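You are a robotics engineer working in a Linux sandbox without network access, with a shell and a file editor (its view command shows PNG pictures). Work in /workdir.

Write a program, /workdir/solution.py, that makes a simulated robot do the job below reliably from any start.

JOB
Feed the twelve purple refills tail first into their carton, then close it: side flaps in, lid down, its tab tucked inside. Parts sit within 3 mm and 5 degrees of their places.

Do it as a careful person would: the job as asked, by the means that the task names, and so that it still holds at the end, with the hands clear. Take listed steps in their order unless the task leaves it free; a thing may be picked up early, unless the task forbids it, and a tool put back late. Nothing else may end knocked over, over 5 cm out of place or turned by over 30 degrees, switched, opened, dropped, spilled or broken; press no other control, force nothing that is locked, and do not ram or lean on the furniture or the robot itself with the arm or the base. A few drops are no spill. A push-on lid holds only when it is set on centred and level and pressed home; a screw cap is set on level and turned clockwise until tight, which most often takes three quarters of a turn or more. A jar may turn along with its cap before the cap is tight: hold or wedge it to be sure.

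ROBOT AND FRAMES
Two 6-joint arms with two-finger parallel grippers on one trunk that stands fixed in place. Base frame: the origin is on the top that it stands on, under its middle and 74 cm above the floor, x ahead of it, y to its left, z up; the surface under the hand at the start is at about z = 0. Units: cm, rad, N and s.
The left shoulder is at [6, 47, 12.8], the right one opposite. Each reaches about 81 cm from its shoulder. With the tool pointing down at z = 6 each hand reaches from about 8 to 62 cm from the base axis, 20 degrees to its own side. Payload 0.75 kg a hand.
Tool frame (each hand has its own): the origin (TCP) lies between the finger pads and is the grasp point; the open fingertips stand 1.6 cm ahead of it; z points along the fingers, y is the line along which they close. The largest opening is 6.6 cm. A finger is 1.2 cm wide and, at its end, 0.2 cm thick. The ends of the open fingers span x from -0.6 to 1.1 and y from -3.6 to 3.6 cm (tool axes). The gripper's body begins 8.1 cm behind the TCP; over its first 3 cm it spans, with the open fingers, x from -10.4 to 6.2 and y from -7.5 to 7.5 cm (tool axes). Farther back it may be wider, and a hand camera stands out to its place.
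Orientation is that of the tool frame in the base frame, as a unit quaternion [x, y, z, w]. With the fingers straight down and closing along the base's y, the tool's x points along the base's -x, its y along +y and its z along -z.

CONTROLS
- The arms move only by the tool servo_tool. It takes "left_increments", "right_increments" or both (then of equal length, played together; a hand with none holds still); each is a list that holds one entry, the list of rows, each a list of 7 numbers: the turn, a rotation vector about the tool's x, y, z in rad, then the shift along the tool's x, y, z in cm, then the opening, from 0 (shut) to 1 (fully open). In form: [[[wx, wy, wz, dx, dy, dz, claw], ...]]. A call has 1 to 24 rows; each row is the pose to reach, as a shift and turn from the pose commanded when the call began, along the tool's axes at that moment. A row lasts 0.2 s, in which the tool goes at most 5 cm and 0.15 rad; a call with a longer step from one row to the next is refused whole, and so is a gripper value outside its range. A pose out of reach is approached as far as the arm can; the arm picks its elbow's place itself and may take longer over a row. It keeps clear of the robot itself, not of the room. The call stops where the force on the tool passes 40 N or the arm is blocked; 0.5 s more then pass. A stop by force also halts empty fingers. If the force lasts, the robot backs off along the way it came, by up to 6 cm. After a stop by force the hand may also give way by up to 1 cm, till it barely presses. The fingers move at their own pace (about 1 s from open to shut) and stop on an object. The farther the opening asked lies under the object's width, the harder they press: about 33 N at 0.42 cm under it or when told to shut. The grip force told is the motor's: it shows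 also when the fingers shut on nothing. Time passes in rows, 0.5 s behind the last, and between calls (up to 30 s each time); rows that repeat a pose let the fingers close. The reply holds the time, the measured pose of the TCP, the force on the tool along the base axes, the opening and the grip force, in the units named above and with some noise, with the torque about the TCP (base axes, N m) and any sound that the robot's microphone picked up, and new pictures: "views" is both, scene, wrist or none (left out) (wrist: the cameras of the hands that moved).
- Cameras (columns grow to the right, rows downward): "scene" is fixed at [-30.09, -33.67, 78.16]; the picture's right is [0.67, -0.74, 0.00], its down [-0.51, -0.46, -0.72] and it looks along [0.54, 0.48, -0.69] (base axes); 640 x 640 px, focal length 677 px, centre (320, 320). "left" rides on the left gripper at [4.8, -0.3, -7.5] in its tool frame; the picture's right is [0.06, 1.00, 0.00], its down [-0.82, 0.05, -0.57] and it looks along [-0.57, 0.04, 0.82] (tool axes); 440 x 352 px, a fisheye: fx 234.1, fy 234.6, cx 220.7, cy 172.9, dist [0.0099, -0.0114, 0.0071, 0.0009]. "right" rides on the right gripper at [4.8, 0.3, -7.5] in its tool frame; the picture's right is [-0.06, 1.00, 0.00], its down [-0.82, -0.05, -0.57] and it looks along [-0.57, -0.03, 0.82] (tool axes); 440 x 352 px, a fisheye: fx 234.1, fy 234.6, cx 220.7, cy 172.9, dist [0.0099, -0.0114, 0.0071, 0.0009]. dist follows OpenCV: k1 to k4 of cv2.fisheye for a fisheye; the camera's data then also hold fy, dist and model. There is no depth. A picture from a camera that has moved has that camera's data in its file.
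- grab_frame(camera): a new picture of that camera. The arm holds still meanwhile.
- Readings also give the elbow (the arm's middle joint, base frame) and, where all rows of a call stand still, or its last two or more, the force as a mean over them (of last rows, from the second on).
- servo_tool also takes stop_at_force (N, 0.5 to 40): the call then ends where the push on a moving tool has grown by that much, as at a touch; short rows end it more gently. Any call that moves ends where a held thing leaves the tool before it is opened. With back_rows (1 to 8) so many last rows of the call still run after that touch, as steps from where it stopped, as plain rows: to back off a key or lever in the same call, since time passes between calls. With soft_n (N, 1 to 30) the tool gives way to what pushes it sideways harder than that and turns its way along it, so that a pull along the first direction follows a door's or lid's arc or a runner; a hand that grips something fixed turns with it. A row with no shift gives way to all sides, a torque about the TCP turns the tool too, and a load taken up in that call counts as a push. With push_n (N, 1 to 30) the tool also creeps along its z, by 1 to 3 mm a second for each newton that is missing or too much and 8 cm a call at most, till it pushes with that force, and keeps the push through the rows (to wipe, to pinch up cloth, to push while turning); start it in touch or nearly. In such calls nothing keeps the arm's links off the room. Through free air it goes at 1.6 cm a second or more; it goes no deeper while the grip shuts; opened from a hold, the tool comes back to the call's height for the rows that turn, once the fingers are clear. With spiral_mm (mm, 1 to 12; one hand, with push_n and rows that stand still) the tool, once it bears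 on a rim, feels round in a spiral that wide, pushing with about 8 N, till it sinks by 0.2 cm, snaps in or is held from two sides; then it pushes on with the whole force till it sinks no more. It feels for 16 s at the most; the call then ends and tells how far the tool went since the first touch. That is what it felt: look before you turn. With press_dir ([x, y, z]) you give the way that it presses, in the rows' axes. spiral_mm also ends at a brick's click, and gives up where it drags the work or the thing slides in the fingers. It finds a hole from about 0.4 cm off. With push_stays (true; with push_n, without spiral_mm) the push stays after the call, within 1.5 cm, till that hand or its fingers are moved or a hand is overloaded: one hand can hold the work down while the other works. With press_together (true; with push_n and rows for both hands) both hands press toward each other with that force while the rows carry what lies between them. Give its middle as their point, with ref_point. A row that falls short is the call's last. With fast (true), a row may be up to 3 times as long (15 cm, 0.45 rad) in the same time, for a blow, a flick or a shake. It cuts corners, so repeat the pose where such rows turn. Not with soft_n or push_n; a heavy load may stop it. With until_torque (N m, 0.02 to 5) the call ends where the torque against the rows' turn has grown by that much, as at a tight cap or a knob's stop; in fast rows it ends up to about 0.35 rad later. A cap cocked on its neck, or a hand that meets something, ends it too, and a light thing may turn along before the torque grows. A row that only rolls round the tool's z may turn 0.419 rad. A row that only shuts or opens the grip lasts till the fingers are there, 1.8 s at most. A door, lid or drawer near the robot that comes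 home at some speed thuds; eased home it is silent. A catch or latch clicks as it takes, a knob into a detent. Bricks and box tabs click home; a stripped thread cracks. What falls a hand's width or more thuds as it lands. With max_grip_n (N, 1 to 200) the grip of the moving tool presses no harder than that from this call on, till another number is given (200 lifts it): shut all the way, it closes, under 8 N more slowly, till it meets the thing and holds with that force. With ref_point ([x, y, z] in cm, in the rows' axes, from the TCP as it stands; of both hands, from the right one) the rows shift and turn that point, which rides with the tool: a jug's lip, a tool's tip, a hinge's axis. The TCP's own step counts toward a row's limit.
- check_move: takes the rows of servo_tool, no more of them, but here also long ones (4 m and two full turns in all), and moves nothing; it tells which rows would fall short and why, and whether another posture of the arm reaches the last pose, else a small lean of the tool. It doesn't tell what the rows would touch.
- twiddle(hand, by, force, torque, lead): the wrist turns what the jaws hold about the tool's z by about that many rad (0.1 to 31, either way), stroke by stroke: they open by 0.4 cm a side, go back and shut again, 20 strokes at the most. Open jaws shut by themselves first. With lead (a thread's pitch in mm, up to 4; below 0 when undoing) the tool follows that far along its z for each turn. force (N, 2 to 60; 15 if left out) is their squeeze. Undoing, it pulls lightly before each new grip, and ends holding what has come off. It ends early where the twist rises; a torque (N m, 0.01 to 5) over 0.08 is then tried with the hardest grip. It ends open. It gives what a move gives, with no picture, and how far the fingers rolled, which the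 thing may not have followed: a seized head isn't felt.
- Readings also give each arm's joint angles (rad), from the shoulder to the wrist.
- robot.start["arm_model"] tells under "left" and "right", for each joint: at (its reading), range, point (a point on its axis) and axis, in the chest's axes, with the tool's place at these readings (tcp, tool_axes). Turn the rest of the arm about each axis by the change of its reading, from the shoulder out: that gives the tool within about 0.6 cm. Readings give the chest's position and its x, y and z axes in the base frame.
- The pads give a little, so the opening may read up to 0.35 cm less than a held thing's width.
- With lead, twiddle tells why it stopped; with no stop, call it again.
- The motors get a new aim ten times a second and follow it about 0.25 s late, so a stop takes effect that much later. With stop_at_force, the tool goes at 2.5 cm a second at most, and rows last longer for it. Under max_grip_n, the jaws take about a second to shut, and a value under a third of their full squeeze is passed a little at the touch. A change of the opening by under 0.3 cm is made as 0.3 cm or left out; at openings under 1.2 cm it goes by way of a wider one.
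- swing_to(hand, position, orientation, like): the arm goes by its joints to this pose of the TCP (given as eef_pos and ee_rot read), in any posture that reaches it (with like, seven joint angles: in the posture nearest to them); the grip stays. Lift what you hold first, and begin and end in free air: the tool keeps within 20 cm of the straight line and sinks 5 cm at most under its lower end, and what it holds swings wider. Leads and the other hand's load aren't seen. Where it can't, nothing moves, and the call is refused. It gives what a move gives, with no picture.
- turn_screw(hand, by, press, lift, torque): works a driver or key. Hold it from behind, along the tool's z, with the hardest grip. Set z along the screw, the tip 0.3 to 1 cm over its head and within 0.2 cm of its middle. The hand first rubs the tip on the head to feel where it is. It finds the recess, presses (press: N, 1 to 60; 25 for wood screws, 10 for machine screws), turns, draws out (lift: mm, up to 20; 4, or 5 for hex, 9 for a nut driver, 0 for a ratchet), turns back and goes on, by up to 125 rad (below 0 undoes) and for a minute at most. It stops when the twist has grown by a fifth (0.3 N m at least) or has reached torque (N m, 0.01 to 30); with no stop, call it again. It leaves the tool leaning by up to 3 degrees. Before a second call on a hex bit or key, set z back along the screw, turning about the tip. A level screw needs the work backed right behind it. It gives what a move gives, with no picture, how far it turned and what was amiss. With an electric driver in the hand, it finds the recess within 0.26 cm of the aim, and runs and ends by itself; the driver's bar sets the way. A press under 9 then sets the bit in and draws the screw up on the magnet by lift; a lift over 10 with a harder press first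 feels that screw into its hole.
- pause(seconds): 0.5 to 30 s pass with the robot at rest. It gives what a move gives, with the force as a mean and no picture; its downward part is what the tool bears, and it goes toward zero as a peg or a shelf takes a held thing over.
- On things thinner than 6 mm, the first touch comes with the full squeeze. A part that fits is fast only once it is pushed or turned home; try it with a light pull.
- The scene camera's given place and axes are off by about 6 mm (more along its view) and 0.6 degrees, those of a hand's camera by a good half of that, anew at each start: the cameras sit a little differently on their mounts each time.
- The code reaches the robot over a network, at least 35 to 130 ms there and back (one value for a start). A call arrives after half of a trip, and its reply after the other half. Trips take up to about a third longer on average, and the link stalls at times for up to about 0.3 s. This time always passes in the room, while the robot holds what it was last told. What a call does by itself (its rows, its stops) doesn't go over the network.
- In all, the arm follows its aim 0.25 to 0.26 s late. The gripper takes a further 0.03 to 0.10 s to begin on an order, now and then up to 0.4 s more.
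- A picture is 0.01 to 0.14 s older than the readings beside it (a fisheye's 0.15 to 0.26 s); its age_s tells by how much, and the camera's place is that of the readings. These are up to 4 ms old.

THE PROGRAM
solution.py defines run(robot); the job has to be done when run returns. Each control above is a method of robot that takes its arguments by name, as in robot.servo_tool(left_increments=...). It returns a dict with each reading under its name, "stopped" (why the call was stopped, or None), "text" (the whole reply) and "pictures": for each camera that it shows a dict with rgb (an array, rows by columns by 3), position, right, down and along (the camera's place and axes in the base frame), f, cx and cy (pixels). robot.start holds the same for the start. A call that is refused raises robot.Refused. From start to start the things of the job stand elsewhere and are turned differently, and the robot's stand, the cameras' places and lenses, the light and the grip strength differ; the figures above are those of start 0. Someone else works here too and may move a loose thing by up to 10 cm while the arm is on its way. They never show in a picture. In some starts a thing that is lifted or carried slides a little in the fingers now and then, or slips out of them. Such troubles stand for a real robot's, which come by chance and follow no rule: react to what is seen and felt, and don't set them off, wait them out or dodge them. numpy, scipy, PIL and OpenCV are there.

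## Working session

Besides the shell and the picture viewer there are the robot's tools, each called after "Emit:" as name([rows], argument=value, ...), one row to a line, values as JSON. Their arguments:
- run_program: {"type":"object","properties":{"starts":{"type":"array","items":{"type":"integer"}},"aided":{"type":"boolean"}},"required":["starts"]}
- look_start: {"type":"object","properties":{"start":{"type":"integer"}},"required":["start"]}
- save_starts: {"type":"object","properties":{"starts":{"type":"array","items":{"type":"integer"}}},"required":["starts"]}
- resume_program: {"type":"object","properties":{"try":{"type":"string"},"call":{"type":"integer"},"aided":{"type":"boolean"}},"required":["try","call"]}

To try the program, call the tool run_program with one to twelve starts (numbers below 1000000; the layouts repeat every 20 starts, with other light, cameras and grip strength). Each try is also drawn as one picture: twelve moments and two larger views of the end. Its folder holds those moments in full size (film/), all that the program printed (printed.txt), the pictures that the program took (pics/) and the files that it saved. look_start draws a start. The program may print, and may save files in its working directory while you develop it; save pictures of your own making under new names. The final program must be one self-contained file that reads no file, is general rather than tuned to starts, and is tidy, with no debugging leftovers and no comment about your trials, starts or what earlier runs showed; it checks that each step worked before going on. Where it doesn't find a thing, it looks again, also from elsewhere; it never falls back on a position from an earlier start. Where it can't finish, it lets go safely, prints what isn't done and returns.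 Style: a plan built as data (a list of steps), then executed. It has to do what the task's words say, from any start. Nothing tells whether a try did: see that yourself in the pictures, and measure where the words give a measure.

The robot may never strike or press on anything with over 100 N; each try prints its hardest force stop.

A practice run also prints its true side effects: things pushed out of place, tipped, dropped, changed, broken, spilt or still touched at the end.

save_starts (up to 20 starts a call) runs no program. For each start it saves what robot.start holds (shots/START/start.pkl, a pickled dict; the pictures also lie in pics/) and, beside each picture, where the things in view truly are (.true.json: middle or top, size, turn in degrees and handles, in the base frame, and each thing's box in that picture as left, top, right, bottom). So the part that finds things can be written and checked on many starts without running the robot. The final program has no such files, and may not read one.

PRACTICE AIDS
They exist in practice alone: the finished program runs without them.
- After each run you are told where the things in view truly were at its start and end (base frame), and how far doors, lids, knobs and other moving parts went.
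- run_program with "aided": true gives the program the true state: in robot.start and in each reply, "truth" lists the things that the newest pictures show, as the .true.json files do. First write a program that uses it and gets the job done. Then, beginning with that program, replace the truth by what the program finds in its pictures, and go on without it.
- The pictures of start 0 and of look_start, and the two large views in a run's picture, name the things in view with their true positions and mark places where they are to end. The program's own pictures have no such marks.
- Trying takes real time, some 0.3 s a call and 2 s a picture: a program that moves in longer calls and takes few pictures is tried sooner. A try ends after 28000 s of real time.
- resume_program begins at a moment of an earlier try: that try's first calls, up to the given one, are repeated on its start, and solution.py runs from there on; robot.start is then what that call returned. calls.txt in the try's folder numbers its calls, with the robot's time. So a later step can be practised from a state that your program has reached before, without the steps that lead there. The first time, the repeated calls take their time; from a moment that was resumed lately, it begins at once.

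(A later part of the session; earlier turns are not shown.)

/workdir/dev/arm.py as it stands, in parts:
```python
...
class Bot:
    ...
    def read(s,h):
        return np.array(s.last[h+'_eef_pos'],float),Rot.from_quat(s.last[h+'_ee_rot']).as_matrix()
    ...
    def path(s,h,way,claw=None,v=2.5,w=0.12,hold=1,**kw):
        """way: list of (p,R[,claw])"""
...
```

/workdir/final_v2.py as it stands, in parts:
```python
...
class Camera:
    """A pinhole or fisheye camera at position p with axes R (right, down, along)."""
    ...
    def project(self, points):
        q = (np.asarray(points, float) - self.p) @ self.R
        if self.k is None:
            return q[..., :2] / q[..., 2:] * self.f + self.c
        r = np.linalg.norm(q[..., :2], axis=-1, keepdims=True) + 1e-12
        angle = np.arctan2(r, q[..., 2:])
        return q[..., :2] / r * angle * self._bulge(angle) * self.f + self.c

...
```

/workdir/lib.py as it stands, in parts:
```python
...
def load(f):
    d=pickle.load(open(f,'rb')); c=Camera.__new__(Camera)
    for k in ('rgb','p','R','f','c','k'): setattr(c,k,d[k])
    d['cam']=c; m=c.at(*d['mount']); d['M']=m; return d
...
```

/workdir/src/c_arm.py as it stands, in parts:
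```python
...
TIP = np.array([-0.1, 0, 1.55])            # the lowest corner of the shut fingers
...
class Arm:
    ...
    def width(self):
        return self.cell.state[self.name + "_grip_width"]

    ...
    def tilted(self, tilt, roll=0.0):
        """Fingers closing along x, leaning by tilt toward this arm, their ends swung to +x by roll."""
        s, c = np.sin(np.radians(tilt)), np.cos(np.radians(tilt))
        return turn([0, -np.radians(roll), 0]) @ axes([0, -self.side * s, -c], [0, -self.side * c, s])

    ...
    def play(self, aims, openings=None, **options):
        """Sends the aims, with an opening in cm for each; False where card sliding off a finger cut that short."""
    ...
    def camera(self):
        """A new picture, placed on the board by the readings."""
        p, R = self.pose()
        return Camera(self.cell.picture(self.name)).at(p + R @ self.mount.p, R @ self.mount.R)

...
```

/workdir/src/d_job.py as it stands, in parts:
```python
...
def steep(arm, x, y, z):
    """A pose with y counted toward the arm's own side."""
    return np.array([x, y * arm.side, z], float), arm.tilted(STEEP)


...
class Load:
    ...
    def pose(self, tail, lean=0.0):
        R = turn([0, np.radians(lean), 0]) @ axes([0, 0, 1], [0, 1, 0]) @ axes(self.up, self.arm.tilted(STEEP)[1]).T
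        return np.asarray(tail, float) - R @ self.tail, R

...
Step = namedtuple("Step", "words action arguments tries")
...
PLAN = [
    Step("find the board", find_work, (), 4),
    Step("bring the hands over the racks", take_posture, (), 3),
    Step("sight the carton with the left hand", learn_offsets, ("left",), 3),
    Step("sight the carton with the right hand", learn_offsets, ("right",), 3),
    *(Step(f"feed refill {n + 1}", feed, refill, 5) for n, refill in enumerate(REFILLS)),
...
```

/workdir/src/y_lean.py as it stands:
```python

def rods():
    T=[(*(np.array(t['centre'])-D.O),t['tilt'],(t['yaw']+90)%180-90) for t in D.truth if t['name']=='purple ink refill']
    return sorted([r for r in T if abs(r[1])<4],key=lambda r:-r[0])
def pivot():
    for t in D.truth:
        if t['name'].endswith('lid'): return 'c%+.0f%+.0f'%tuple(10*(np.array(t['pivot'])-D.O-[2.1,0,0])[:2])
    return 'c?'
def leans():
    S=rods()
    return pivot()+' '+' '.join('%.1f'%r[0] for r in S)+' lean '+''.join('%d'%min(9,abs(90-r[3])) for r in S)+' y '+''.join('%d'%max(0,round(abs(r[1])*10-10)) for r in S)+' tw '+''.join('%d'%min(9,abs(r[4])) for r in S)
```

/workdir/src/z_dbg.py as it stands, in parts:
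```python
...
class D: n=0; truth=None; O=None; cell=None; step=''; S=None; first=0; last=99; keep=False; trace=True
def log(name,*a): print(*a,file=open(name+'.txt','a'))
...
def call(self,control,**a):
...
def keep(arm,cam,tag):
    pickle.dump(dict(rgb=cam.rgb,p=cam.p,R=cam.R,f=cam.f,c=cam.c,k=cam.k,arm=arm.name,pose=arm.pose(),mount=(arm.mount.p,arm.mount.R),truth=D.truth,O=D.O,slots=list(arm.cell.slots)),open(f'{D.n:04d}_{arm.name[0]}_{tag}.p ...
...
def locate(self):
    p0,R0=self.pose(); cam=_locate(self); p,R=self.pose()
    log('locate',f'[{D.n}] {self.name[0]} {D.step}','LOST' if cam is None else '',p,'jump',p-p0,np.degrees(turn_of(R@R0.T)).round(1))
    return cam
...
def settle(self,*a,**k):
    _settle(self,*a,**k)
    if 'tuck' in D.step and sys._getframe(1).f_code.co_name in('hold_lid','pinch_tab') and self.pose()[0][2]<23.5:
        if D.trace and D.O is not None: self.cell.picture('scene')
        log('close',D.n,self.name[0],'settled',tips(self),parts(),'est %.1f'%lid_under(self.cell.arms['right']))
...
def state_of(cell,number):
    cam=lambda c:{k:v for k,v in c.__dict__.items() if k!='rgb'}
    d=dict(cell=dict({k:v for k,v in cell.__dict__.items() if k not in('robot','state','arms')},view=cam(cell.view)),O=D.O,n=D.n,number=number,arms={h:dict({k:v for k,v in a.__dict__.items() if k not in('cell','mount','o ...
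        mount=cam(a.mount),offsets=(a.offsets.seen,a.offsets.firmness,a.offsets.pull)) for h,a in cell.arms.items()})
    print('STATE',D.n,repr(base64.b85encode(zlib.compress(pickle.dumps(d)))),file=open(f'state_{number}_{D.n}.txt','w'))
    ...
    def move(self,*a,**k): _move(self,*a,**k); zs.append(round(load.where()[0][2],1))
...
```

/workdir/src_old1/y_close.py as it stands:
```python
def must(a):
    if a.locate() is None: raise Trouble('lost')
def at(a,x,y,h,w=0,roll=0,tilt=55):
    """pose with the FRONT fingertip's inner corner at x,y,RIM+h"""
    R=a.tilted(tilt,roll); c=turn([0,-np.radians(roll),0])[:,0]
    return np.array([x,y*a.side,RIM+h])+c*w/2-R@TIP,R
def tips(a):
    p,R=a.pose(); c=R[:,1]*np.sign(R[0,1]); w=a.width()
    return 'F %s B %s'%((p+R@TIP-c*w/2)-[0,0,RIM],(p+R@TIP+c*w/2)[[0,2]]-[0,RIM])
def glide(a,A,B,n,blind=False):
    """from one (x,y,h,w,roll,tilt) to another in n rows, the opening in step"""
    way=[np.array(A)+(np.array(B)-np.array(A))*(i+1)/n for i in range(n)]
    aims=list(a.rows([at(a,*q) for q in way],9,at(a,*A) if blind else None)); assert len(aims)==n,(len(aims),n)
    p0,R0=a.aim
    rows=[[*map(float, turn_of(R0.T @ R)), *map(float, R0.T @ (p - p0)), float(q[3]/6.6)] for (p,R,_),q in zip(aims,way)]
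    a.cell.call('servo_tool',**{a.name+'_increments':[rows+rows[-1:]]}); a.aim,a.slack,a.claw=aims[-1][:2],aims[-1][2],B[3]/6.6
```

Emit:
resume_program(try="119_start1021", call=27, aided=true)

```text
start 1021: the program ran to its end; ended at 161 s after 142 calls; force stops 0; side effects: none; picture: runs/122_start1021/film.png
truly, at the start (base frame, cm): purple ink refill middle [14.8, 14.0, 10.3], turned 180.0 degrees; purple ink refill middle [22.8, 14.0, 10.3], turned 180.0 degrees; purple ink refill middle [14.8, 18.5, 10.3], turned 180.0 degrees; purple ink refill middle [22.8, 18.5, 10.3], turned 180.0 degrees; purple ink refill middle [14.8, 23.0, 10.3], turned 180.0 degrees; purple ink refill middle [22.8, 23.0, 10.3], turned 180.0 degrees; purple ink refill middle [14.8, -13.0, 10.3], turned 180.0 degrees; purple ink refill middle [22.8, -13.0, 10.3], turned 180.0 degrees; purple ink refill middle [14.8, -17.5, 10.3], turned 180.0 degrees; purple ink refill middle [22.8, -17.5, 10.3], turned 180.0 degrees; purple ink refill middle [14.8, -22.0, 10.3], turned 180.0 degrees; purple ink refill middle [22.8, -22.0, 10.3], turned 180.0 degrees; purple ink carton tuck tab middle [23.4, 0.5, 24.1], turned to 12.0 degrees (shut 100.0, open 0.0); purple ink carton lid middle [22.0, 0.5, 21.7], turned to 122.0 degrees (shut 0.0, open 150.0); purple ink carton left flap middle [19.0, 3.6, 21.1], turned to 112.0 degrees (shut 0.0, open 140.0); purple ink carton right flap middle [19.0, -2.7, 21.0], turned to 118.0 degrees (shut 0.0, open 140.0)
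truly, at the end (base frame, cm): purple ink refill middle [14.8, 13.8, 10.3], turned 154.0 degrees; purple ink refill middle [22.8, 13.8, 10.3], turned 154.0 degrees; purple ink refill middle [14.8, 18.3, 10.3], turned 154.0 degrees; purple ink refill middle [22.8, 18.3, 10.3], turned 154.0 degrees; purple ink refill middle [20.2, -0.5, 10.5], turned 180.0 degrees; purple ink refill middle [19.6, -0.4, 10.4], turned 179.0 degrees; purple ink refill middle [14.8, -13.2, 10.3], turned 154.0 degrees; purple ink refill middle [22.8, -13.2, 10.3], turned 154.0 degrees; purple ink refill middle [14.8, -17.7, 10.3], turned 154.0 degrees; purple ink refill middle [22.8, -17.7, 10.3], turned 154.0 degrees; purple ink refill middle [14.8, -22.2, 10.3], turned 154.0 degrees; purple ink refill middle [22.8, -22.2, 10.3], turned 154.0 degrees; purple ink carton left flap middle [19.0, 3.4, 21.0], turned to 118.6 degrees (shut 0.0, open 140.0); purple ink carton tuck tab middle [23.9, 0.2, 23.8], turned to 12.0 degrees (shut 100.0, open 0.0); purple ink carton lid middle [22.3, 0.2, 21.5], turned to 128.4 degrees (shut 0.0, open 150.0); purple ink carton right flap middle [19.0, -2.9, 21.0], turned to 118.1 degrees (shut 0.0, open 140.0)
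truly, parts that move: purple ink carton tuck tab turns from 100 (shut) to 0 (open) degrees: 12 at the start, 12 to 12 on the way, 12 at the end; purple ink carton lid turns from 0 (shut) to 150 (open) degrees: 122 at the start, 121.6 to 132.4 on the way, 128.4 at the end; purple ink carton left flap turns from 0 (shut) to 140 (open) degrees: 112 at the start, 112 to 140.4 on the way, 118.6 at the end; purple ink carton right flap turns from 0 (shut) to 140 (open) degrees: 118 at the start, 118 to 118.1 on the way, 118.1 at the end
Done: twelve refills are in the carton, and it is closed.
lef 118.6 lid 128.4 rig 118.1 tuc 12 [ 2.1 -0.2]
```

```bash
cd /workdir && cat runs/122_start1021/ob.txt; cut -c1-200 runs/122_start1021/extra.txt | grep -v "\[\]" | head -20
```

```text
56 low c-1-2 0.4 lean 0 y 3 tw 9 [np.float64(11.3)] [2.5, -5.3, -0.1]
60 down 0 tail [ 0.4  -1.42  2.05] c-1-3 0.5 lean 0 y 4 tw 9 [np.float64(11.1)] [1.5, -4.9, 1.6]
64 down 1 tail [ 0.37 -1.43  1.78] c-1-2 0.4 lean 0 y 4 tw 9 [np.float64(10.7)] [1.6, -5.2, 2.2]
68 down 2 tail [ 0.39 -1.46  1.57] c-0-2 0.4 lean 0 y 4 tw 9 [np.float64(10.6)] [2.0, -3.1, 5.3]
72 down 3 tail [ 0.4  -1.6   1.56] c-0-1 0.4 lean 0 y 4 tw 9 [np.float64(10.6)] [0.0, 0.8, 9.4]
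76 down 4 tail [ 0.41 -1.68  1.59] c-0-1 0.5 lean 0 y 4 tw 9 [np.float64(10.6)] [-0.2, 2.5, 15.4]
80 down 5 tail [ 0.44 -1.79  1.57] c-0+0 0.5 lean 0 y 3 tw 9 [np.float64(10.6)] [-0.2, 4.6, 18.6]
84 down 6 tail [ 0.46 -1.89  1.61] c-0+0 0.5 lean 0 y 3 tw 9 [np.float64(10.6)] [-0.6, 6.9, 24.5]
88 eased c-0+2 0.4 lean 0 y 0 tw 9 [np.float64(10.6)] [-0.9, 4.4, -1.0]
92 open c+2+2 0.5 lean 1 y 0 tw 9 [np.float64(10.6)] [-0.6, 2.2, 0.2]
96 nudged c+6-1 0.6 lean 2 y 0 tw 1 [np.float64(10.6)] [-6.3, 7.5, 3.6]
100 off c-1-1 1.2 lean 6 y 0 tw 1 [np.float64(10.5)] [0.5, -0.6, -4.1]
127 low c-2-1 1.2 -1.0 lean 60 y 04 tw 29 [np.float64(10.5), np.float64(11.1)] [-1.2, 3.2, -0.1]
131 down 0 tail [-1.   -1.49  2.21] c-1-3 1.2 -1.0 lean 61 y 04 tw 79 [np.float64(10.5), np.float64(11.1)] [-1.5, 0.7, 4.1]
135 down 1 tail [-0.8  -1.78  2.06] c-2-4 1.2 -0.8 lean 61 y 05 tw 99 [np.float64(10.5), np.float64(11.0)] [-0.9, 1.9, 7.3]
139 down 2 tail [-0.68 -1.92  2.01] c-1-4 1.2 -0.8 lean 61 y 05 tw 99 [np.float64(10.5), np.float64(11.0)] [0.9, 2.2, 12.7]
143 down 3 tail [-0.56 -2.04  2.04] c-1-3 1.3 -0.7 lean 61 y 05 tw 99 [np.float64(10.5), np.float64(11.0)] [-0.9, 6.3, 15.9]
147 down 4 tail [-0.45 -2.21  2.05] c-0-3 1.3 -0.6 lean 60 y 05 tw 79 [np.float64(10.5), np.float64(11.0)] [-1.1, 8.2, 20.1]
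151 down 5 tail [-0.35 -2.45  2.07] c-0-4 1.3 -0.5 lean 60 y 06 tw 39 [np.float64(10.4), np.float64(11.0)] [-0.4, 8.6, 24.9]
155 eased c-1-1 1.2 -0.6 lean 60 y 01 tw 59 [np.float64(10.5), np.float64(10.9)] [-1.0, 2.8, -1.2]
159 open c-4-1 1.1 -0.7 lean 51 y 00 tw 79 [np.float64(10.6), np.float64(10.6)] [1.2, 1.4, -0.3]
163 nudged c-0-1 1.3 -0.1 lean 63 y 00 tw 49 [np.float64(10.5), np.float64(10.5)] [-2.7, 5.4, -1.2]
167 off c-0-2 1.4 0.8 lean 68 y 00 tw 01 [np.float64(10.5), np.float64(10.4)] [0.4, -0.3, -4.2]cut: runs/122_start1021/extra.txt: No such file or directory
```

```bash
cd /workdir && ls -t runs/*/close.txt | head -12; for f in $(ls -t runs/*/close.txt | head -3); do echo $f; cut -c1-130 $f | head -40; done; cat src/y_close.py
```

```text
runs/115_start1384/close.txt
runs/115_start1021/close.txt
runs/114_start1384/close.txt
runs/114_start1021/close.txt
runs/113_start1384/close.txt
runs/113_start1021/close.txt
runs/098_start1384/close.txt
runs/098_start1021/close.txt
runs/096_start1384/close.txt
runs/096_start1021/close.txt
runs/088_start1384/close.txt
runs/088_start1021/close.txt
runs/115_start1384/close.txt
461 l lower_lid F[-0.57  0.78] B[3.2  2.05] w4.01 0N lef 19 lid 98.4 rig 19.7 tuc 12.6 [2. 0.] 1.9 0.1 -0.5 -1.0 | 1.7 1.1 0.5 -0.
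463 l lower_lid F[-0.72  0.61] B[2.03 1.75] w3.01 0N lef 13.3 lid 74.2 rig 20.1 tuc 12.6 [2. 0.] 1.9 0.1 -0.5 -1.0 | 1.7 1.1 0.5 -
465 l lower_lid F[-0.87  0.68] B[1.06 1.5 ] w2.12 0N lef 14.6 lid 58.2 rig 18.9 tuc 12.6 [1.6 0. ] 1.1/6 -0.5/5 -1.0/4 -1.5/4 | 0.
474 r meet_lid T[ 0.3  -1.19  2.33] lef 11.9 lid 45.9 rig 11.9 tuc 12.6 [1.6 0. ] 1.0/7 -0.6/5 -1.1/4 -1.6/4 | 0.8/7 0.2/6 -0.3/5 
478 r lower_lid T[-0.53 -1.19  1.41] lef 5.1 lid 22.2 rig 5.1 tuc 12.6 [1.6 0. ] 1.0/7 -0.6/5 -1.1/4 -1.6/3 | 0.8/7 0.2/6 -0.3/6 -
480 r press_lid T[-1.1  -1.08  0.28] lef 1.4 lid -0 rig 1.4 tuc 12.6 [2.1 0. ] 1.2/5 -0.4/4 -0.9/3 -1.4/2 | 1.0/5 0.4/5 -0.1/4 -0.
482 r press_lid T[-1.14 -1.2   2.82] lef 8.3 lid 35.5 rig 8.3 tuc 12.7 [2.1 0. ] 1.2/5 -0.4/4 -0.9/3 -1.4/2 | 1.0/5 0.4/5 -0.1/4 -
486 TOP 44.3 False False lef 12.7 lid 47.7 rig 12.7 tuc 12.8 [2.1 0. ] -0.4/4 -0.9/3 -1.4/2 | 1.0/5 0.4/5 -0.1/4 -0.6/3 -1.1/2
499 r meet_lid T[ 0.13 -1.12  2.29] lef 8.6 lid 36.4 rig 8.6 tuc 12.8 [2.1 0. ] -0.4/4 -0.9/3 -1.4/2 | -0.6/3 -1.1/2 -1.8/2
501 r hold_lid T[-0.81 -1.06  1.47] lid 18.3 rig 4.4 tuc 12.8 [2.1 0. ]  | -1.2/2 -1.8/2
505 r settled T[-0.71 -1.25  1.47] lid 19.7 rig 4.6 tuc 12.8 [2.1 0. ]  |  est 18.8
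516 l settled F[-3.78  0.93] B[ 2.59 -0.83] w6.61 0N lid 19.9 rig 4.7 tuc 12.8 [2.1 0. ]  |  est 18.9
518 l pinch_tab F[-3.38  0.78] B[ 2.28 -0.78] w5.87 5N lid 22.2 rig 5.1 tuc 21 [1.9 0. ]  | 
520 l pinch_tab F[-2.37  0.63] B[ 1.97 -0.36] w4.45 8N lid 28.5 rig 6.6 tuc 100 [1.6 0.1] -1.2/4 -1.7/3 | -1.4/4
524 l pinch_tab F[-2.04  0.62] B[ 2.27 -0.22] w4.39 7N lid 25 rig 5.7 tuc 100 [1.9 0.1] -1.6/2 | 
526 r sink_tab T[-0.47 -1.07  1.24] lid 16.7 rig 4.1 tuc 100 [2.  0.3] -1.6/2 | 
528 l loosen F[-2.18  0.63] B[ 2.55 -0.28] w4.82 0N lid 7.2 rig 2.5 tuc 92.9 [ 1.8 -0.1]  | 
530 r sink_tab T[-0.97 -0.93  0.7 ] lid 7.2 rig 2.5 tuc 92.9 [1.8 0. ]  | 
532 l sink_tab F[-2.37  2.07] B[2.92 0.9 ] w5.42 0N lid 7.2 rig 2.5 tuc 92.1 [1.7 0. ]  | 
535 r press_lid T[-0.94 -0.89  0.66] lid 7 rig 2.5 tuc 91.1 [1.6 0. ]  | 
537 r press_lid T[-1.08 -0.74  0.69] lid 6.9 rig 2.4 tuc 90.5 [1.6 0.1]  | 
539 r press_lid T[-1.12 -0.71  0.71] lid 6.8 rig 2.4 tuc 90.1 [1.5 0.1]  | 
541 r press_lid T[-1.4  -1.08  2.54] lid 7.7 rig 2.6 tuc 91.7 [2.1 0.1]  | 
545 TOP 5.8 False False lid 7.7 rig 2.6 tuc 91.7 [2.1 0.1]  | 
551 TOP 8.8 False False lid 7.7 rig 2.6 tuc 91.7 [2.1 0.1]  | 
562 r meet_lid T[ 0.14 -1.23  2.45] lid 7.7 rig 2.6 tuc 91.7 [2.1 0.1]  | 
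564 r hold_lid T[-0.81 -1.29  1.64] lid 7.7 rig 2.6 tuc 91.7 [2.1 0.1]  | 
569 r settled T[-0.79 -1.22  1.38] lid 7.7 tuc 91.7 [2.1 0.1]  |  est 16.9
571 r press_lid T[-0.97 -1.07  0.66] lid 7.2 tuc 90.8 [1.6 0. ]  | 
573 r press_lid T[-1.04 -1.03  0.65] lid 7 tuc 90.3 [1.6 0. ]  | 
575 r press_lid T[-1.09 -0.91  0.66] lid 6.8 tuc 89.9 [1.5 0.1]  | 
577 r press_lid T[-1.3  -1.24  2.98] lid 7.7 tuc 91.3 [2.1 0.1]  | 
581 TOP 4.8 False False lid 7.7 tuc 91.3 [2.1 0.1]  | 
587 TOP 6.8 False False lid 7.7 tuc 91.3 [2.1 0.1]  | 
598 r meet_lid T[ 0.38 -1.07  2.32] lid 7.7 rig 2.6 tuc 91.3 [2.1 0.1]  | 
600 r hold_lid T[-0.65 -1.13  1.56] lid 7.7 rig 2.6 tuc 91.3 [2.1 0.1]  | 
605 r settled T[-0.81 -1.15  1.65] lid 7.7 tuc 91.3 [2.1 0.1]  |  est 20.9
607 r press_lid T[-1.07 -1.1   0.68] lid 7.2 tuc 90.4 [1.6 0.1]  | 
609 r press_lid T[-1.17 -1.05  0.67] lid 7 tuc 90 [1.5 0. ]  | 
611 r press_lid T[-1.19 -1.    0.67] lid 6.8 tuc 89.7 [1.5 0.1]  | 
runs/115_start1021/close.txt
455 l lower_lid F[-0.62  0.66] B[3.14 1.93] w4.00 0N lef 16 lid 97.5 rig 15.9 tuc 12.6 [2.1 0.1] 2.0 1.4 0.8 0.2 -0.5 -1.2 | 1.7 1
457 l lower_lid F[-0.78  0.55] B[2.08 1.74] w3.13 0N lef 13.9 lid 75 rig 16 tuc 12.6 [2.1 0.1] 2.0 1.4 0.8 0.2 -0.5 -1.2 | 1.7 1.1
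459 l lower_lid F[-0.93  0.55] B[1.11 1.39] w2.23 0N lef 13.5 lid 52.9 rig 15.2 tuc 12.6 [1.8 0.1] 0.2/3 -0.3/3 -1.0/3 | 1.1/4 0.5
468 r meet_lid T[ 0.5  -1.27  2.19] lef 11.4 lid 44.8 rig 11.4 tuc 12.6 [1.8 0.1] 1.1/6 0.0/5 -0.5/4 -1.0/3 | 0.9/6 0.3/5 -0.2/5 -
472 r lower_lid T[-0.36 -1.27  1.31] lef 5 lid 21.4 rig 5 tuc 12.6 [1.7 0.1] -0.5/4 -1.1/3 | 0.8/6 0.3/5 -0.2/5 -0.8/4 -1.5/3 -2.0
474 r press_lid T[-0.85 -1.32  0.21] lef 1.4 lid -0 rig 1.4 tuc 12.6 [2.1 0.1] -0.4/3 -0.9/2 | 1.0/5 0.4/5 -0.1/4 -0.6/3 -1.9/2
476 r press_lid T[-0.89 -1.38  2.68] lef 8.3 lid 35.4 rig 8.3 tuc 12.6 [2.1 0.1] 0.2/4 -0.4/3 -0.9/2 | 1.0/5 0.4/5 -0.1/4 -0.6/3 -
480 TOP 44.1 False False lef 12.5 lid 47.4 rig 12.5 tuc 12.7 [2.1 0.1] 0.2/4 -0.4/3 -0.9/2 | 1.0/5 0.4/5 -0.1/4 -0.6/3 -1.3/2 -1.9
494 r meet_lid T[ 0.2  -1.21  2.51] lef 10.2 lid 41.6 rig 10.2 tuc 12.7 [2.1 0.1] 0.1/4 -0.4/3 -0.9/2 -1.5/2 | -0.6/3 -1.3/2 -1.9/
496 r hold_lid T[-0.74 -1.3   1.52] lef 4.8 lid 20.7 rig 4.8 tuc 12.7 [2.1 0.1] -0.9/2 -1.5/2 | -0.6/3 -1.3/2 -1.9/2
499 r settled T[-0.81 -1.19  1.34] lef 4.3 lid 17.9 rig 4.3 tuc 12.7 [2.1 0.1]  | -1.3/2 est 16.2
512 l settled F[-3.55  0.61] B[ 2.82 -1.11] w6.60 0N lid 15.7 rig 3.9 tuc 12.7 [2.  0.1]  |  est 14.0
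514 l pinch_tab F[-3.25  0.54] B[ 2.46 -1.  ] w5.92 6N lid 15.7 rig 3.9 tuc 15.9 [2.1 0.1]  | 
516 l pinch_tab F[-3.15  0.41] B[ 2.55 -0.93] w5.86 3N lid 15.1 rig 3.8 tuc 20.4 [2.2 0. ]  | 
522 l pinch_tab F[-1.96  0.61] B[ 2.41 -0.28] w4.46 2N lid 11.9 rig 3.2 tuc 92.1 [2.1 0.1]  | 
524 r sink_tab T[-0.9  -1.15  0.69] lid 8.1 rig 2.6 tuc 88.4 [2.1 0.1]  | 
526 l sink_tab F[-2.56  1.38] B[2.58 0.22] w5.27 0N lid 7.3 rig 2.5 tuc 87.5 [1.7 0. ]  | 
529 r press_lid T[-0.72 -1.17  0.51] lef 2.5 lid 7.1 rig 2.5 tuc 87 [1.7 0. ]  | 
531 r press_lid T[-0.79 -1.07  0.54] lef 2.4 lid 6.9 rig 2.4 tuc 86.5 [1.7 0. ]  | 
533 r press_lid T[-0.8  -0.95  0.53] lef 2.4 lid 6.8 rig 2.4 tuc 86.1 [1.7 0.1]  | 
535 r press_lid T[-1.2  -1.37  2.71] lef 2.6 lid 7.7 rig 2.6 tuc 88 [2.1 0.1]  | 
539 TOP 9.9 False False lef 2.6 lid 7.7 rig 2.6 tuc 88 [2.1 0.1]  | 
545 TOP 6.0 False False lef 2.6 lid 7.7 rig 2.6 tuc 88 [2.1 0.1]  | 
554 r meet_lid T[ 0.21 -1.11  2.39] lef 2.6 lid 7.7 rig 2.6 tuc 88 [2.1 0.1]  | 
556 r hold_lid T[-0.73 -1.06  1.67] lef 2.6 lid 7.7 rig 2.6 tuc 88 [2.1 0.1]  | 
559 r settled T[-0.81 -1.22  1.45] lef 2.6 lid 7.7 tuc 88 [2.1 0.1]  |  est 17.9
561 r press_lid T[-1.07 -1.07  0.57] lef 2.4 lid 7 tuc 86.6 [1.6 0. ]  | 
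563 r press_lid T[-1.13 -0.98  0.56] lef 2.4 lid 6.9 tuc 86.3 [1.6 0.1]  | 
565 r press_lid T[-1.09 -0.91  0.55] lef 2.4 lid 6.7 tuc 86 [1.6 0.1]  | 
567 r press_lid T[-1.24 -1.38  2.81] lid 0 tuc 83.1 [2.1 0.1]  | 
571 TOP 0.0 False False lid 0 tuc 83.1 [2.1 0.1]  | 
runs/114_start1384/close.txt
208 l lower_lid F[-0.56  0.65] B[3.16 1.88] w3.94 0N lef 124.7 lid 123.3 rig 21.7 tuc 12 [ 2.2 -3.8] -0.8 | 
210 l lower_lid F[-0.69  0.49] B[2.1  1.61] w3.04 0N lef 124.7 lid 123.2 rig 22 tuc 12 [ 2.2 -3.8] -0.8 | 
212 l lower_lid F[-0.74  0.68] B[1.12 1.48] w2.05 0N lef 124.7 lid 123.2 rig 22.5 tuc 12 [ 2.2 -3.8] -0.8 | 
def must(a):
    if a.locate() is None: raise Trouble('lost')
def at(a,x,y,h,w=0,roll=0,tilt=68):
    """pose with the FRONT fingertip's inner corner at x,y,RIM+h"""
    R=a.tilted(tilt)@turn([0,0,np.radians(roll)*a.side]) if roll>0 else a.tilted(tilt,roll)
    c=R[:,1]*np.sign(R[0,1])
    return np.array([x,y*a.side,RIM+h])+c*w/2-R@TIP,R
def tips(a):
    p,R=a.pose(); c=R[:,1]*np.sign(R[0,1]); w=a.width()
    return 'F%s B%s'%((p+R@TIP-c*w/2)-[0,0,RIM],(p+R@TIP+c*w/2)[[0,2]]-[0,RIM]) if w>.3 else 'T%s'%((p+R@TIP)-[0,0,RIM])
def glide(a,A,B,n,blind=False,**o):
    """from one (x,y,h,w,roll) to another in n rows, the opening in step"""
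    way=[np.array(A)+(np.array(B)-np.array(A))*(i+1)/n for i in range(n)]
    aims=list(a.rows([at(a,*q) for q in way],9,at(a,*A) if blind else None)); assert len(aims)==n,(len(aims),n)
    p0,R0=a.aim
    rows=[[*map(float, turn_of(R0.T @ R)), *map(float, R0.T @ (p - p0)), float(q[3]/6.6)] for (p,R,_),q in zip(aims,way)]
    a.cell.call('servo_tool',**{a.name+'_increments':[rows+rows[-1:]]},**o); a.aim,a.slack,a.claw=aims[-1][:2],aims[-1][2],B[3]/6.6
def script(cell,steps,log=None):
    """modes: m move, s settle, g glide, b blind glide; l locate; o keep a picture"""
    for hand,mode,*q in steps:
        a=cell.arms['left' if hand=='L' else 'right']; o=q.pop() if q and isinstance(q[-1],dict) else {}
        if q: q=(list(q)+[0,0,68][len(q)-3:])
        if 'm' in mode: a.move(at(a,*q),claw=q[3]/6.6,**o)
        if 'g' in mode or 'b' in mode: glide(a,a.q,q,o.pop('n',6),'b' in mode,**o)
        if 'w' in mode: a.grip(q[3]/6.6,**o)
        if 'l' in mode: a.locate()
        if 's' in mode: a.settle(*at(a,*q),.12,3)
        if q: a.q=q
        if 'o' in mode: keep(a,a.camera(),'obs')
        if 'S' in mode: state_of(cell)
        if 'p' in mode or 'o' in mode:
            if 'p' in mode: cell.picture('scene')
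            d={t['name'][18:]:t for t in D.truth if 'now' in t}
            print(D.n,hand,tuple(q[:4]),tips(a),'w%.2f'%a.width(),' '.join('%s %g'%(k[:3],v['now']) for k,v in sorted(d.items())),(np.array(d['lid']['pivot'])-D.O).round(1)[:2] if 'lid' in d else '',file=log,flush=True)
```

```bash
cd /workdir && cat > vw.py <<'E'
import sys,pickle,numpy as np,cv2
sys.path.insert(0,'.')
import final_v2 as F
def cam(d):
    c=F.Camera.__new__(F.Camera); c.rgb,c.p,c.R,c.f,c.c,c.k=d['rgb'],d['p'],d['R'],d['f'],d['c'],d['k']; return c
def ortho(c,z=19.5,s=60):
    X,Y=np.meshgrid(np.arange(3,-3,-1/s),np.arange(3.2,-3.2,-1/s),indexing='ij')
    uv=c.project(np.stack([X,Y,X*0+z],-1)).astype(np.float32)
    return cv2.remap(c.rgb,uv[...,0],uv[...,1],cv2.INTER_CUBIC)
if __name__=='__main__':
    ims=[]
    for f in sys.argv[1:]:
        d=pickle.load(open(f,'rb')); c=cam(d); o=ortho(c); print(f,c.p.round(2))
        o=(255*(o/255.)**.6).astype(np.uint8)
        ims.append(o)
    while len(ims)%3 and len(ims)>3: ims.append(ims[0]*0)
    out=np.vstack([np.hstack(ims[i:i+3]) for i in range(0,len(ims),3)])
    cv2.imwrite('v.png',out[...,::-1])
E
python3 vw.py runs/119_start1021/0401_l_fill.pkl runs/119_start1021/0397_l_fill.pkl runs/119_start1021/0273_r_fill.pkl
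```

```text
runs/119_start1021/0401_l_fill.pkl [-0.13  1.47 33.46]
runs/119_start1021/0397_l_fill.pkl [-0.23 -0.3  36.04]
runs/119_start1021/0273_r_fill.pkl [ 0.35 -1.08 35.67]
```

View /workdir/v.png

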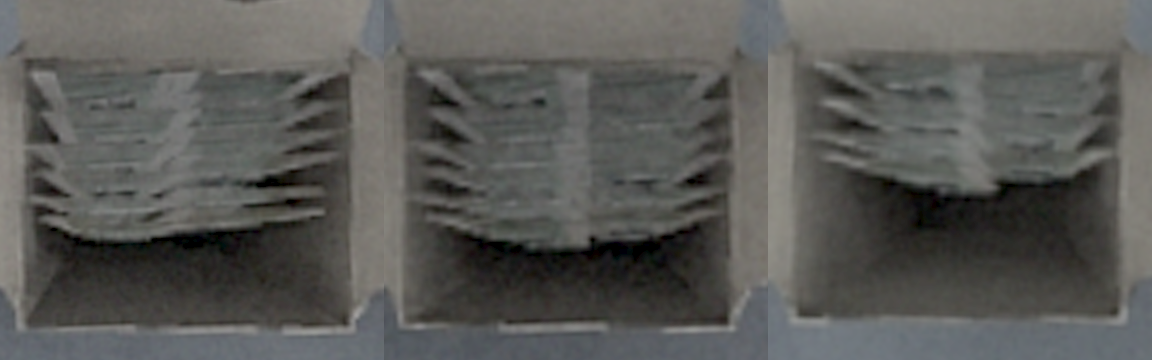

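```bash
cd /workdir && cat > src/e87.py <<'E'
def peek(arm,tag,wait=1.0):
    arm.cell.call('pause',seconds=wait); cam=arm.camera(); log('ob',D.n,tag,leans()); return cam
def nail(arm,x,z,finger,tilt=8,w=5.6):
    """finger +1: back finger's inner face at x, -1: the front one's"""
    R=arm.tilted(tilt)
    return np.array([x-finger*w/2,.4*arm.side,z])-R@TIP,R
def tipof(arm,finger):
    p,R=arm.pose(); return p+R@TIP+[finger*arm.width()/2,0,0]
def stroke(arm,finger,x0,x1,z=19.15):
    arm.move(nail(arm,x0,22.5,finger),opening=5.6); arm.locate()
    arm.move(nail(arm,x0,20.3,finger),speed=.6); arm.locate(); arm.settle(nail(arm,x0,20.3,finger))
    arm.move(nail(arm,x0,z,finger),speed=.25); peek(arm,'in %s'%tipof(arm,finger),.5)
    arm.opening=5.6-2*abs(x1-x0)
    ws=np.linspace(5.6,arm.opening,7)[1:].tolist()
    arm.play([(*arm.aim,arm.slack)]*7,ws+ws[-1:]); peek(arm,'pushed %s'%tipof(arm,finger))
    p,R=arm.pose(); arm.move((p+[0,0,1.2],R),speed=.25)
    arm.move(nail(arm,0,23,0),opening=5.6); keep(arm,peek(arm,'out'),'fill')
def comb(cell,attempt):
    arm=cell.arms['left']
    arm.move(steep(arm,0,4,28),nail(arm,0,25,0),opening=5.6); arm.locate(); peek(arm,'begin')
    stroke(arm,1,1.3,.55)
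    state_of(cell,17)
    stroke(arm,-1,-1.6,-.6)
    stroke(arm,1,1.3,.35)
    arm.move(steep(arm,0,4,28))
PLAN[16:]=[Step('comb',comb,(),1)]
E
./st.sh 119_start1021 16 && ./mk.sh a_geo.py b_board.py c_arm.py d_job.py z_dbg.py y_lean.py s_state.py e87.py
```

```text
/workdir/runs/119_start1021/state_16_393.txt
```

Emit:
resume_program(try="119_start1021", call=393, aided=true)

```text
start 1021: the program ran to its end; ended at 573 s after 56 calls; force stops 0; side effects: none; picture: runs/123_start1021/film.png
truly, at the start (base frame, cm): purple ink refill middle [14.8, 14.0, 10.3], turned 180.0 degrees; purple ink refill middle [22.8, 14.0, 10.3], turned 180.0 degrees; purple ink refill middle [14.8, 18.5, 10.3], turned 180.0 degrees; purple ink refill middle [22.8, 18.5, 10.3], turned 180.0 degrees; purple ink refill middle [14.8, 23.0, 10.3], turned 180.0 degrees; purple ink refill middle [22.8, 23.0, 10.3], turned 180.0 degrees; purple ink refill middle [14.8, -13.0, 10.3], turned 180.0 degrees; purple ink refill middle [22.8, -13.0, 10.3], turned 180.0 degrees; purple ink refill middle [14.8, -17.5, 10.3], turned 180.0 degrees; purple ink refill middle [22.8, -17.5, 10.3], turned 180.0 degrees; purple ink refill middle [14.8, -22.0, 10.3], turned 180.0 degrees; purple ink refill middle [22.8, -22.0, 10.3], turned 180.0 degrees; purple ink carton tuck tab middle [23.4, 0.5, 24.1], turned to 12.0 degrees (shut 100.0, open 0.0); purple ink carton lid middle [22.0, 0.5, 21.7], turned to 122.0 degrees (shut 0.0, open 150.0); purple ink carton left flap middle [19.0, 3.6, 21.1], turned to 112.0 degrees (shut 0.0, open 140.0); purple ink carton right flap middle [19.0, -2.7, 21.0], turned to 118.0 degrees (shut 0.0, open 140.0)
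truly, at the end (base frame, cm): purple ink refill middle [17.5, -0.7, 10.5], turned 0.0 degrees; purple ink refill middle [17.0, -0.7, 10.5], turned 1.0 degrees; purple ink refill middle [18.6, -0.7, 10.5], turned 0.0 degrees; purple ink refill middle [18.1, -0.7, 10.5], turned 0.0 degrees; purple ink refill middle [19.6, -0.7, 10.5], turned 0.0 degrees; purple ink refill middle [19.2, -0.6, 10.5], turned -5.0 degrees; purple ink refill middle [17.3, 1.8, 10.5], turned 0.0 degrees; purple ink refill middle [16.7, 1.7, 10.5], turned -2.0 degrees; purple ink refill middle [18.3, 1.8, 10.5], turned 0.0 degrees; purple ink refill middle [17.8, 1.7, 10.5], turned -1.0 degrees; purple ink refill middle [19.8, 1.7, 10.5], turned 5.0 degrees; purple ink refill middle [18.9, 1.6, 10.5], turned 1.0 degrees; purple ink carton left flap middle [18.9, 3.6, 21.1], turned to 112.1 degrees (shut 0.0, open 140.0); purple ink carton tuck tab middle [23.8, 0.5, 23.8], turned to 12.0 degrees (shut 100.0, open 0.0); purple ink carton lid middle [22.1, 0.5, 21.5], turned to 128.6 degrees (shut 0.0, open 150.0); purple ink carton right flap middle [18.9, -2.6, 21.0], turned to 118.1 degrees (shut 0.0, open 140.0)
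truly, parts that move: purple ink carton tuck tab turns from 100 (shut) to 0 (open) degrees: 12 at the start, 12 to 12 on the way, 12 at the end; purple ink carton lid turns from 0 (shut) to 150 (open) degrees: 122 at the start, 122 to 150 on the way, 128.6 at the end; purple ink carton left flap turns from 0 (shut) to 140 (open) degrees: 112 at the start, 112 to 112.1 on the way, 112.1 at the end; purple ink carton right flap turns from 0 (shut) to 140 (open) degrees: 118 at the start, 118 to 118.1 on the way, 118.1 at the end
Done: twelve refills are in the carton, and it is closed.
lef 112.1 lid 128.6 rig 118.1 tuc 12 [2. 0.]
```

```bash
cd /workdir && cat runs/123_start1021/ob.txt; cut -c1-150 runs/123_start1021/locate.txt; python3 vw.py runs/123_start1021/*fill.pkl
```

```text
397 begin c-1+0 1.9 1.7 1.3 1.0 0.7 0.4 0.1 -0.2 -0.5 -0.7 -1.1 -1.3 lean 111112222344 y 322123222312 tw 205120000013
407 in [ 1.63  0.22 22.08] c-1+0 1.9 1.7 1.3 1.0 0.7 0.4 0.1 -0.2 -0.5 -0.7 -1.1 -1.3 lean 111112222344 y 322123222312 tw 205120000013
410 pushed [ 0.83  0.19 22.12] c-1+0 1.9 1.7 1.3 1.0 0.7 0.4 0.1 -0.2 -0.5 -0.7 -1.1 -1.3 lean 111112222344 y 322123222312 tw 205120000013
414 out c-1+0 1.9 1.7 1.3 1.0 0.7 0.4 0.1 -0.2 -0.5 -0.7 -1.1 -1.3 lean 111112222344 y 322123222312 tw 205120000013
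424 in [-1.6   0.29 20.59] c+6+0 2.2 2.1 1.6 1.3 1.0 0.7 0.5 0.2 0.0 -0.3 -0.6 -0.9 lean 333344455677 y 332123322321 tw 224132221213
427 pushed [-0.59  0.33 20.14] c+5+1 2.2 2.0 1.5 1.3 1.0 0.7 0.5 0.2 -0.1 -0.3 -0.6 -0.9 lean 233334455667 y 322123222322 tw 320311112111
431 out c-1+0 1.0 0.8 0.4 0.1 -0.2 -0.5 -0.7 -1.0 -1.3 -1.5 -1.8 -2.1 lean 555544332211 y 221123222322 tw 505100010012
441 in [ 1.61  0.17 21.5 ] c-1+0 1.0 0.8 0.4 0.1 -0.2 -0.5 -0.7 -1.0 -1.3 -1.5 -1.8 -2.1 lean 555544332211 y 221123222322 tw 505100010012
444 pushed [ 0.54  0.3  21.43] c-1+0 1.0 0.8 0.4 0.1 -0.2 -0.5 -0.7 -1.0 -1.3 -1.5 -1.8 -2.1 lean 555544332211 y 221123222322 tw 505100010012
448 out c-1+0 1.0 0.8 0.4 0.1 -0.2 -0.5 -0.7 -1.0 -1.3 -1.5 -1.8 -2.1 lean 555544332211 y 221123222322 tw 505100010012
[395] l comb  [-0.12  0.17 25.93] jump [-0.17 -0.01  0.11] [-0.1 -0.3  0.1]
[399] l comb  [-1.03  0.17 24.3 ] jump [0.07 0.02 0.05] [ 0.1 -0.1  0.1]
[401] l comb  [-1.13  0.22 23.8 ] jump [-0.07 -0.01  0.  ] [-0.   0.1  0. ]
[416] l comb  [ 1.07  0.46 24.25] jump [-0.01 -0.01 -0.  ] [ 0.1 -0.   0. ]
[418] l comb  [ 1.19  0.51 22.28] jump [-0.02  0.01 -0.01] [ 0.1 -0.   0. ]
[433] l comb  [-1.14  0.17 23.09] jump [-0.02  0.01  0.01] [ 0.  0. -0.]
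[435] l comb  [-1.16  0.23 23.03] jump [ 0.01 -0.    0.  ] [ 0.  0. -0.]
runs/123_start1021/0414_l_fill.pkl [ 0.58 -3.48 32.64]
runs/123_start1021/0431_l_fill.pkl [ 0.33 -3.6  31.76]
runs/123_start1021/0448_l_fill.pkl [ 0.36 -3.71 33.18]
```

```bash
cd /workdir && python3 - <<'E'
s=open('src/e87.py').read()
s=s.replace('tilt=8','tilt=36').replace('.4*arm.side','-.2*arm.side')
s=s.replace("    stroke(arm,-1,-1.6,-.6)\n    stroke(arm,1,1.3,.35)\n","    stroke(arm,1,.6,-.1)\n")
open('src/e87.py','w').write(s)
E
./mk.sh a_geo.py b_board.py c_arm.py d_job.py z_dbg.py y_lean.py s_state.py e87.py
```

```text
(no output)
```

Emit:
resume_program(try="119_start1021", call=393, aided=true)

```text
start 1021: the program ran to its end; ended at 557 s after 37 calls; force stops 0; side effects: none; picture: runs/124_start1021/film.png
truly, at the start (base frame, cm): purple ink refill middle [14.8, 14.0, 10.3], turned 180.0 degrees; purple ink refill middle [22.8, 14.0, 10.3], turned 180.0 degrees; purple ink refill middle [14.8, 18.5, 10.3], turned 180.0 degrees; purple ink refill middle [22.8, 18.5, 10.3], turned 180.0 degrees; purple ink refill middle [14.8, 23.0, 10.3], turned 180.0 degrees; purple ink refill middle [22.8, 23.0, 10.3], turned 180.0 degrees; purple ink refill middle [14.8, -13.0, 10.3], turned 180.0 degrees; purple ink refill middle [22.8, -13.0, 10.3], turned 180.0 degrees; purple ink refill middle [14.8, -17.5, 10.3], turned 180.0 degrees; purple ink refill middle [22.8, -17.5, 10.3], turned 180.0 degrees; purple ink refill middle [14.8, -22.0, 10.3], turned 180.0 degrees; purple ink refill middle [22.8, -22.0, 10.3], turned 180.0 degrees; purple ink carton tuck tab middle [23.4, 0.5, 24.1], turned to 12.0 degrees (shut 100.0, open 0.0); purple ink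 carton lid middle [22.0, 0.5, 21.7], turned to 122.0 degrees (shut 0.0, open 150.0); purple ink carton left flap middle [19.0, 3.6, 21.1], turned to 112.0 degrees (shut 0.0, open 140.0); purple ink carton right flap middle [19.0, -2.7, 21.0], turned to 118.0 degrees (shut 0.0, open 140.0)
truly, at the end (base frame, cm): purple ink refill middle [18.6, -0.7, 10.5], turned -179.0 degrees; purple ink refill middle [18.0, -0.7, 10.5], turned 180.0 degrees; purple ink refill middle [19.6, -0.7, 10.5], turned 179.0 degrees; purple ink refill middle [19.1, -0.7, 10.5], turned 180.0 degrees; purple ink refill middle [20.7, -0.7, 10.5], turned -179.0 degrees; purple ink refill middle [20.2, -0.7, 10.5], turned 175.0 degrees; purple ink refill middle [18.4, 1.8, 10.5], turned 179.0 degrees; purple ink refill middle [17.8, 1.7, 10.5], turned 178.0 degrees; purple ink refill middle [19.4, 1.8, 10.5], turned -180.0 degrees; purple ink refill middle [18.9, 1.7, 10.5], turned 180.0 degrees; purple ink refill middle [20.8, 1.8, 10.5], turned -174.0 degrees; purple ink refill middle [19.9, 1.6, 10.5], turned -178.0 degrees; purple ink carton left flap middle [19.0, 3.7, 21.0], turned to 118.6 degrees (shut 0.0, open 140.0); purple ink carton tuck tab middle [23.7, 0.5, 24.0], turned to 12.0 degrees (shut 100.0, open 0.0); purple ink carton lid middle [22.2, 0.5, 21.6], turned to 125.2 degrees (shut 0.0, open 150.0); purple ink carton right flap middle [19.0, -2.6, 21.0], turned to 118.1 degrees (shut 0.0, open 140.0)
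truly, parts that move: purple ink carton tuck tab turns from 100 (shut) to 0 (open) degrees: 12 at the start, 12 to 12 on the way, 12 at the end; purple ink carton lid turns from 0 (shut) to 150 (open) degrees: 122 at the start, 122 to 126 on the way, 125.2 at the end; purple ink carton left flap turns from 0 (shut) to 140 (open) degrees: 112 at the start, 112 to 118.6 on the way, 118.6 at the end; purple ink carton right flap turns from 0 (shut) to 140 (open) degrees: 118 at the start, 118 to 118.1 on the way, 118.1 at the end
Done: twelve refills are in the carton, and it is closed.
lef 118.6 lid 125.2 rig 118.1 tuc 12 [2.1 0. ]
```

```bash
cd /workdir && cat runs/124_start1021/ob.txt;  python3 vw.py runs/124_start1021/*fill.pkl
```

```text
397 begin c-1+0 1.9 1.7 1.3 1.0 0.7 0.4 0.1 -0.2 -0.5 -0.7 -1.1 -1.3 lean 111112222344 y 322123222312 tw 205120000013
407 in [ 1.33 -0.29 19.48] c-1+0 1.9 1.8 1.3 1.0 0.7 0.4 0.2 -0.1 -0.5 -0.7 -1.1 -1.3 lean 111112222344 y 322123222322 tw 969575443334
410 pushed [ 0.89 -0.31 19.54] c-5+0 1.7 1.6 1.1 0.8 0.5 0.2 0.0 -0.3 -0.6 -0.9 -1.2 -1.5 lean 111100001123 y 322123222322 tw 489999998746
414 out c-0+0 2.0 1.9 1.4 1.1 0.8 0.5 0.3 0.0 -0.3 -0.5 -0.9 -1.1 lean 111112223345 y 322123222322 tw 404110000002
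422 in [ 0.74 -0.4  19.46] c-0-1 2.0 1.9 1.4 1.1 0.8 0.6 0.3 0.0 -0.2 -0.5 -0.8 -1.1 lean 011122333445 y 233032313221 tw 999999998968
425 pushed [ 0.08 -0.44 19.47] c-0-1 2.0 1.9 1.4 1.1 0.8 0.6 0.0 -0.3 -0.5 -0.8 -1.1 -1.4 lean 011122011233 y 233032313231 tw 999999999999
429 out c-0+0 2.0 1.9 1.4 1.1 0.8 0.6 0.3 0.1 -0.2 -0.4 -0.8 -1.0 lean 011122334455 y 322123222322 tw 615210001102
runs/124_start1021/0414_l_fill.pkl [ 0.4   0.77 33.5 ]
runs/124_start1021/0429_l_fill.pkl [ 0.33  0.75 33.37]
```

```bash
cd /workdir && cat > src/e88.py <<'E'
def peek(arm,tag,wait=1.0):
    arm.cell.call('pause',seconds=wait); cam=arm.camera(); log('ob',D.n,tag,leans()[:-16]); return cam
def nail(arm,x,z,tilt=32):
    R=arm.tilted(tilt)
    return np.array([x,-.1*arm.side,z])-R@TIP,R
def tipof(arm):
    p,R=arm.pose(); return p+R@TIP
def stroke(arm,x0,d,z=19.2):
    arm.move(nail(arm,x0+.5,21.5),opening=0); arm.locate()
    arm.move(nail(arm,x0,20.2),speed=.5); arm.settle(nail(arm,x0,20.2))
    arm.move(nail(arm,x0,z),speed=.25); peek(arm,'in %s'%tipof(arm),.5)
    a=tipof(arm); goal=a[0]-d
    for k in range(8):
        gap=goal-tipof(arm)[0]
        if gap>-.08: break
        p,R=arm.pose(); arm.move((p+[max(gap,-.6),0,a[2]-.15-tipof(arm)[2]],R),speed=.12)
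        log('ob','   ',tipof(arm))
    peek(arm,'pushed %s'%tipof(arm))
    p,R=arm.pose(); arm.move((p+[0,0,1.0],R),speed=.2); peek(arm,'up %s'%tipof(arm))
def comb(cell,attempt):
    arm=cell.arms['left']
    arm.move(steep(arm,0,4,28),nail(arm,0,24),opening=4); arm.locate(); peek(arm,'begin')
    stroke(arm,.1,1.0); stroke(arm,1.05,.6); stroke(arm,1.5,.35)
    arm.move(nail(arm,0,23)); arm.move(steep(arm,-.5,.5,24.5),opening=5.3); keep(arm,peek(arm,'out'),'fill')
    arm.move(steep(arm,0,4,28),steep(arm,0,12,27)); state_of(cell,17)
PLAN[16:]=[Step('comb',comb,(),1)]
E
./mk.sh a_geo.py b_board.py c_arm.py d_job.py z_dbg.py y_lean.py s_state.py e88.py
```

```text
(no output)
```

Emit:
resume_program(try="119_start1021", call=393, aided=true)

```text
start 1021: the program ran to its end; ended at 578 s after 54 calls; force stops 0; side effects: none; picture: runs/125_start1021/film.png
truly, at the start (base frame, cm): purple ink refill middle [14.8, 14.0, 10.3], turned 180.0 degrees; purple ink refill middle [22.8, 14.0, 10.3], turned 180.0 degrees; purple ink refill middle [14.8, 18.5, 10.3], turned 180.0 degrees; purple ink refill middle [22.8, 18.5, 10.3], turned 180.0 degrees; purple ink refill middle [14.8, 23.0, 10.3], turned 180.0 degrees; purple ink refill middle [22.8, 23.0, 10.3], turned 180.0 degrees; purple ink refill middle [14.8, -13.0, 10.3], turned 180.0 degrees; purple ink refill middle [22.8, -13.0, 10.3], turned 180.0 degrees; purple ink refill middle [14.8, -17.5, 10.3], turned 180.0 degrees; purple ink refill middle [22.8, -17.5, 10.3], turned 180.0 degrees; purple ink refill middle [14.8, -22.0, 10.3], turned 180.0 degrees; purple ink refill middle [22.8, -22.0, 10.3], turned 180.0 degrees; purple ink carton tuck tab middle [23.4, 0.5,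 24.1], turned to 12.0 degrees (shut 100.0, open 0.0); purple ink carton lid middle [22.0, 0.5, 21.7], turned to 122.0 degrees (shut 0.0, open 150.0); purple ink carton left flap middle [19.0, 3.6, 21.1], turned to 112.0 degrees (shut 0.0, open 140.0); purple ink carton right flap middle [19.0, -2.7, 21.0], turned to 118.0 degrees (shut 0.0, open 140.0)
truly, at the end (base frame, cm): purple ink refill middle [17.6, -0.7, 10.5], turned 0.0 degrees; purple ink refill middle [17.0, -0.6, 10.5], turned 0.0 degrees; purple ink refill middle [18.7, -0.6, 10.5], turned -2.0 degrees; purple ink refill middle [18.1, -0.7, 10.5], turned -1.0 degrees; purple ink refill middle [19.8, -0.7, 10.5], turned 0.0 degrees; purple ink refill middle [19.3, -0.6, 10.5], turned -5.0 degrees; purple ink refill middle [17.3, 1.8, 10.5], turned -1.0 degrees; purple ink refill middle [16.8, 1.7, 10.5], turned -3.0 degrees; purple ink refill middle [18.4, 1.8, 10.5], turned 1.0 degrees; purple ink refill middle [17.9, 1.7, 10.5], turned -1.0 degrees; purple ink refill middle [20.6, 1.8, 10.5], turned -1.0 degrees; purple ink refill middle [19.0, 1.6, 10.5], turned 1.0 degrees; purple ink carton left flap middle [18.9, 3.6, 21.1], turned to 112.1 degrees (shut 0.0, open 140.0); purple ink carton right flap middle [18.9, -2.6, 21.0], turned to 118.1 degrees (shut 0.0, open 140.0); purple ink carton tuck tab middle [23.6, 0.5, 24.0], turned to 12.0 degrees (shut 100.0, open 0.0); purple ink carton lid middle [22.1, 0.5, 21.6], turned to 125.2 degrees (shut 0.0, open 150.0)
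truly, parts that move: purple ink carton tuck tab turns from 100 (shut) to 0 (open) degrees: 12 at the start, 12 to 12 on the way, 12 at the end; purple ink carton lid turns from 0 (shut) to 150 (open) degrees: 122 at the start, 122 to 126 on the way, 125.2 at the end; purple ink carton left flap turns from 0 (shut) to 140 (open) degrees: 112 at the start, 112 to 112.1 on the way, 112.1 at the end; purple ink carton right flap turns from 0 (shut) to 140 (open) degrees: 118 at the start, 118 to 118.1 on the way, 118.1 at the end
Done: twelve refills are in the carton, and it is closed.
lef 112.1 lid 125.2 rig 118.1 tuc 12 [2. 0.]
```

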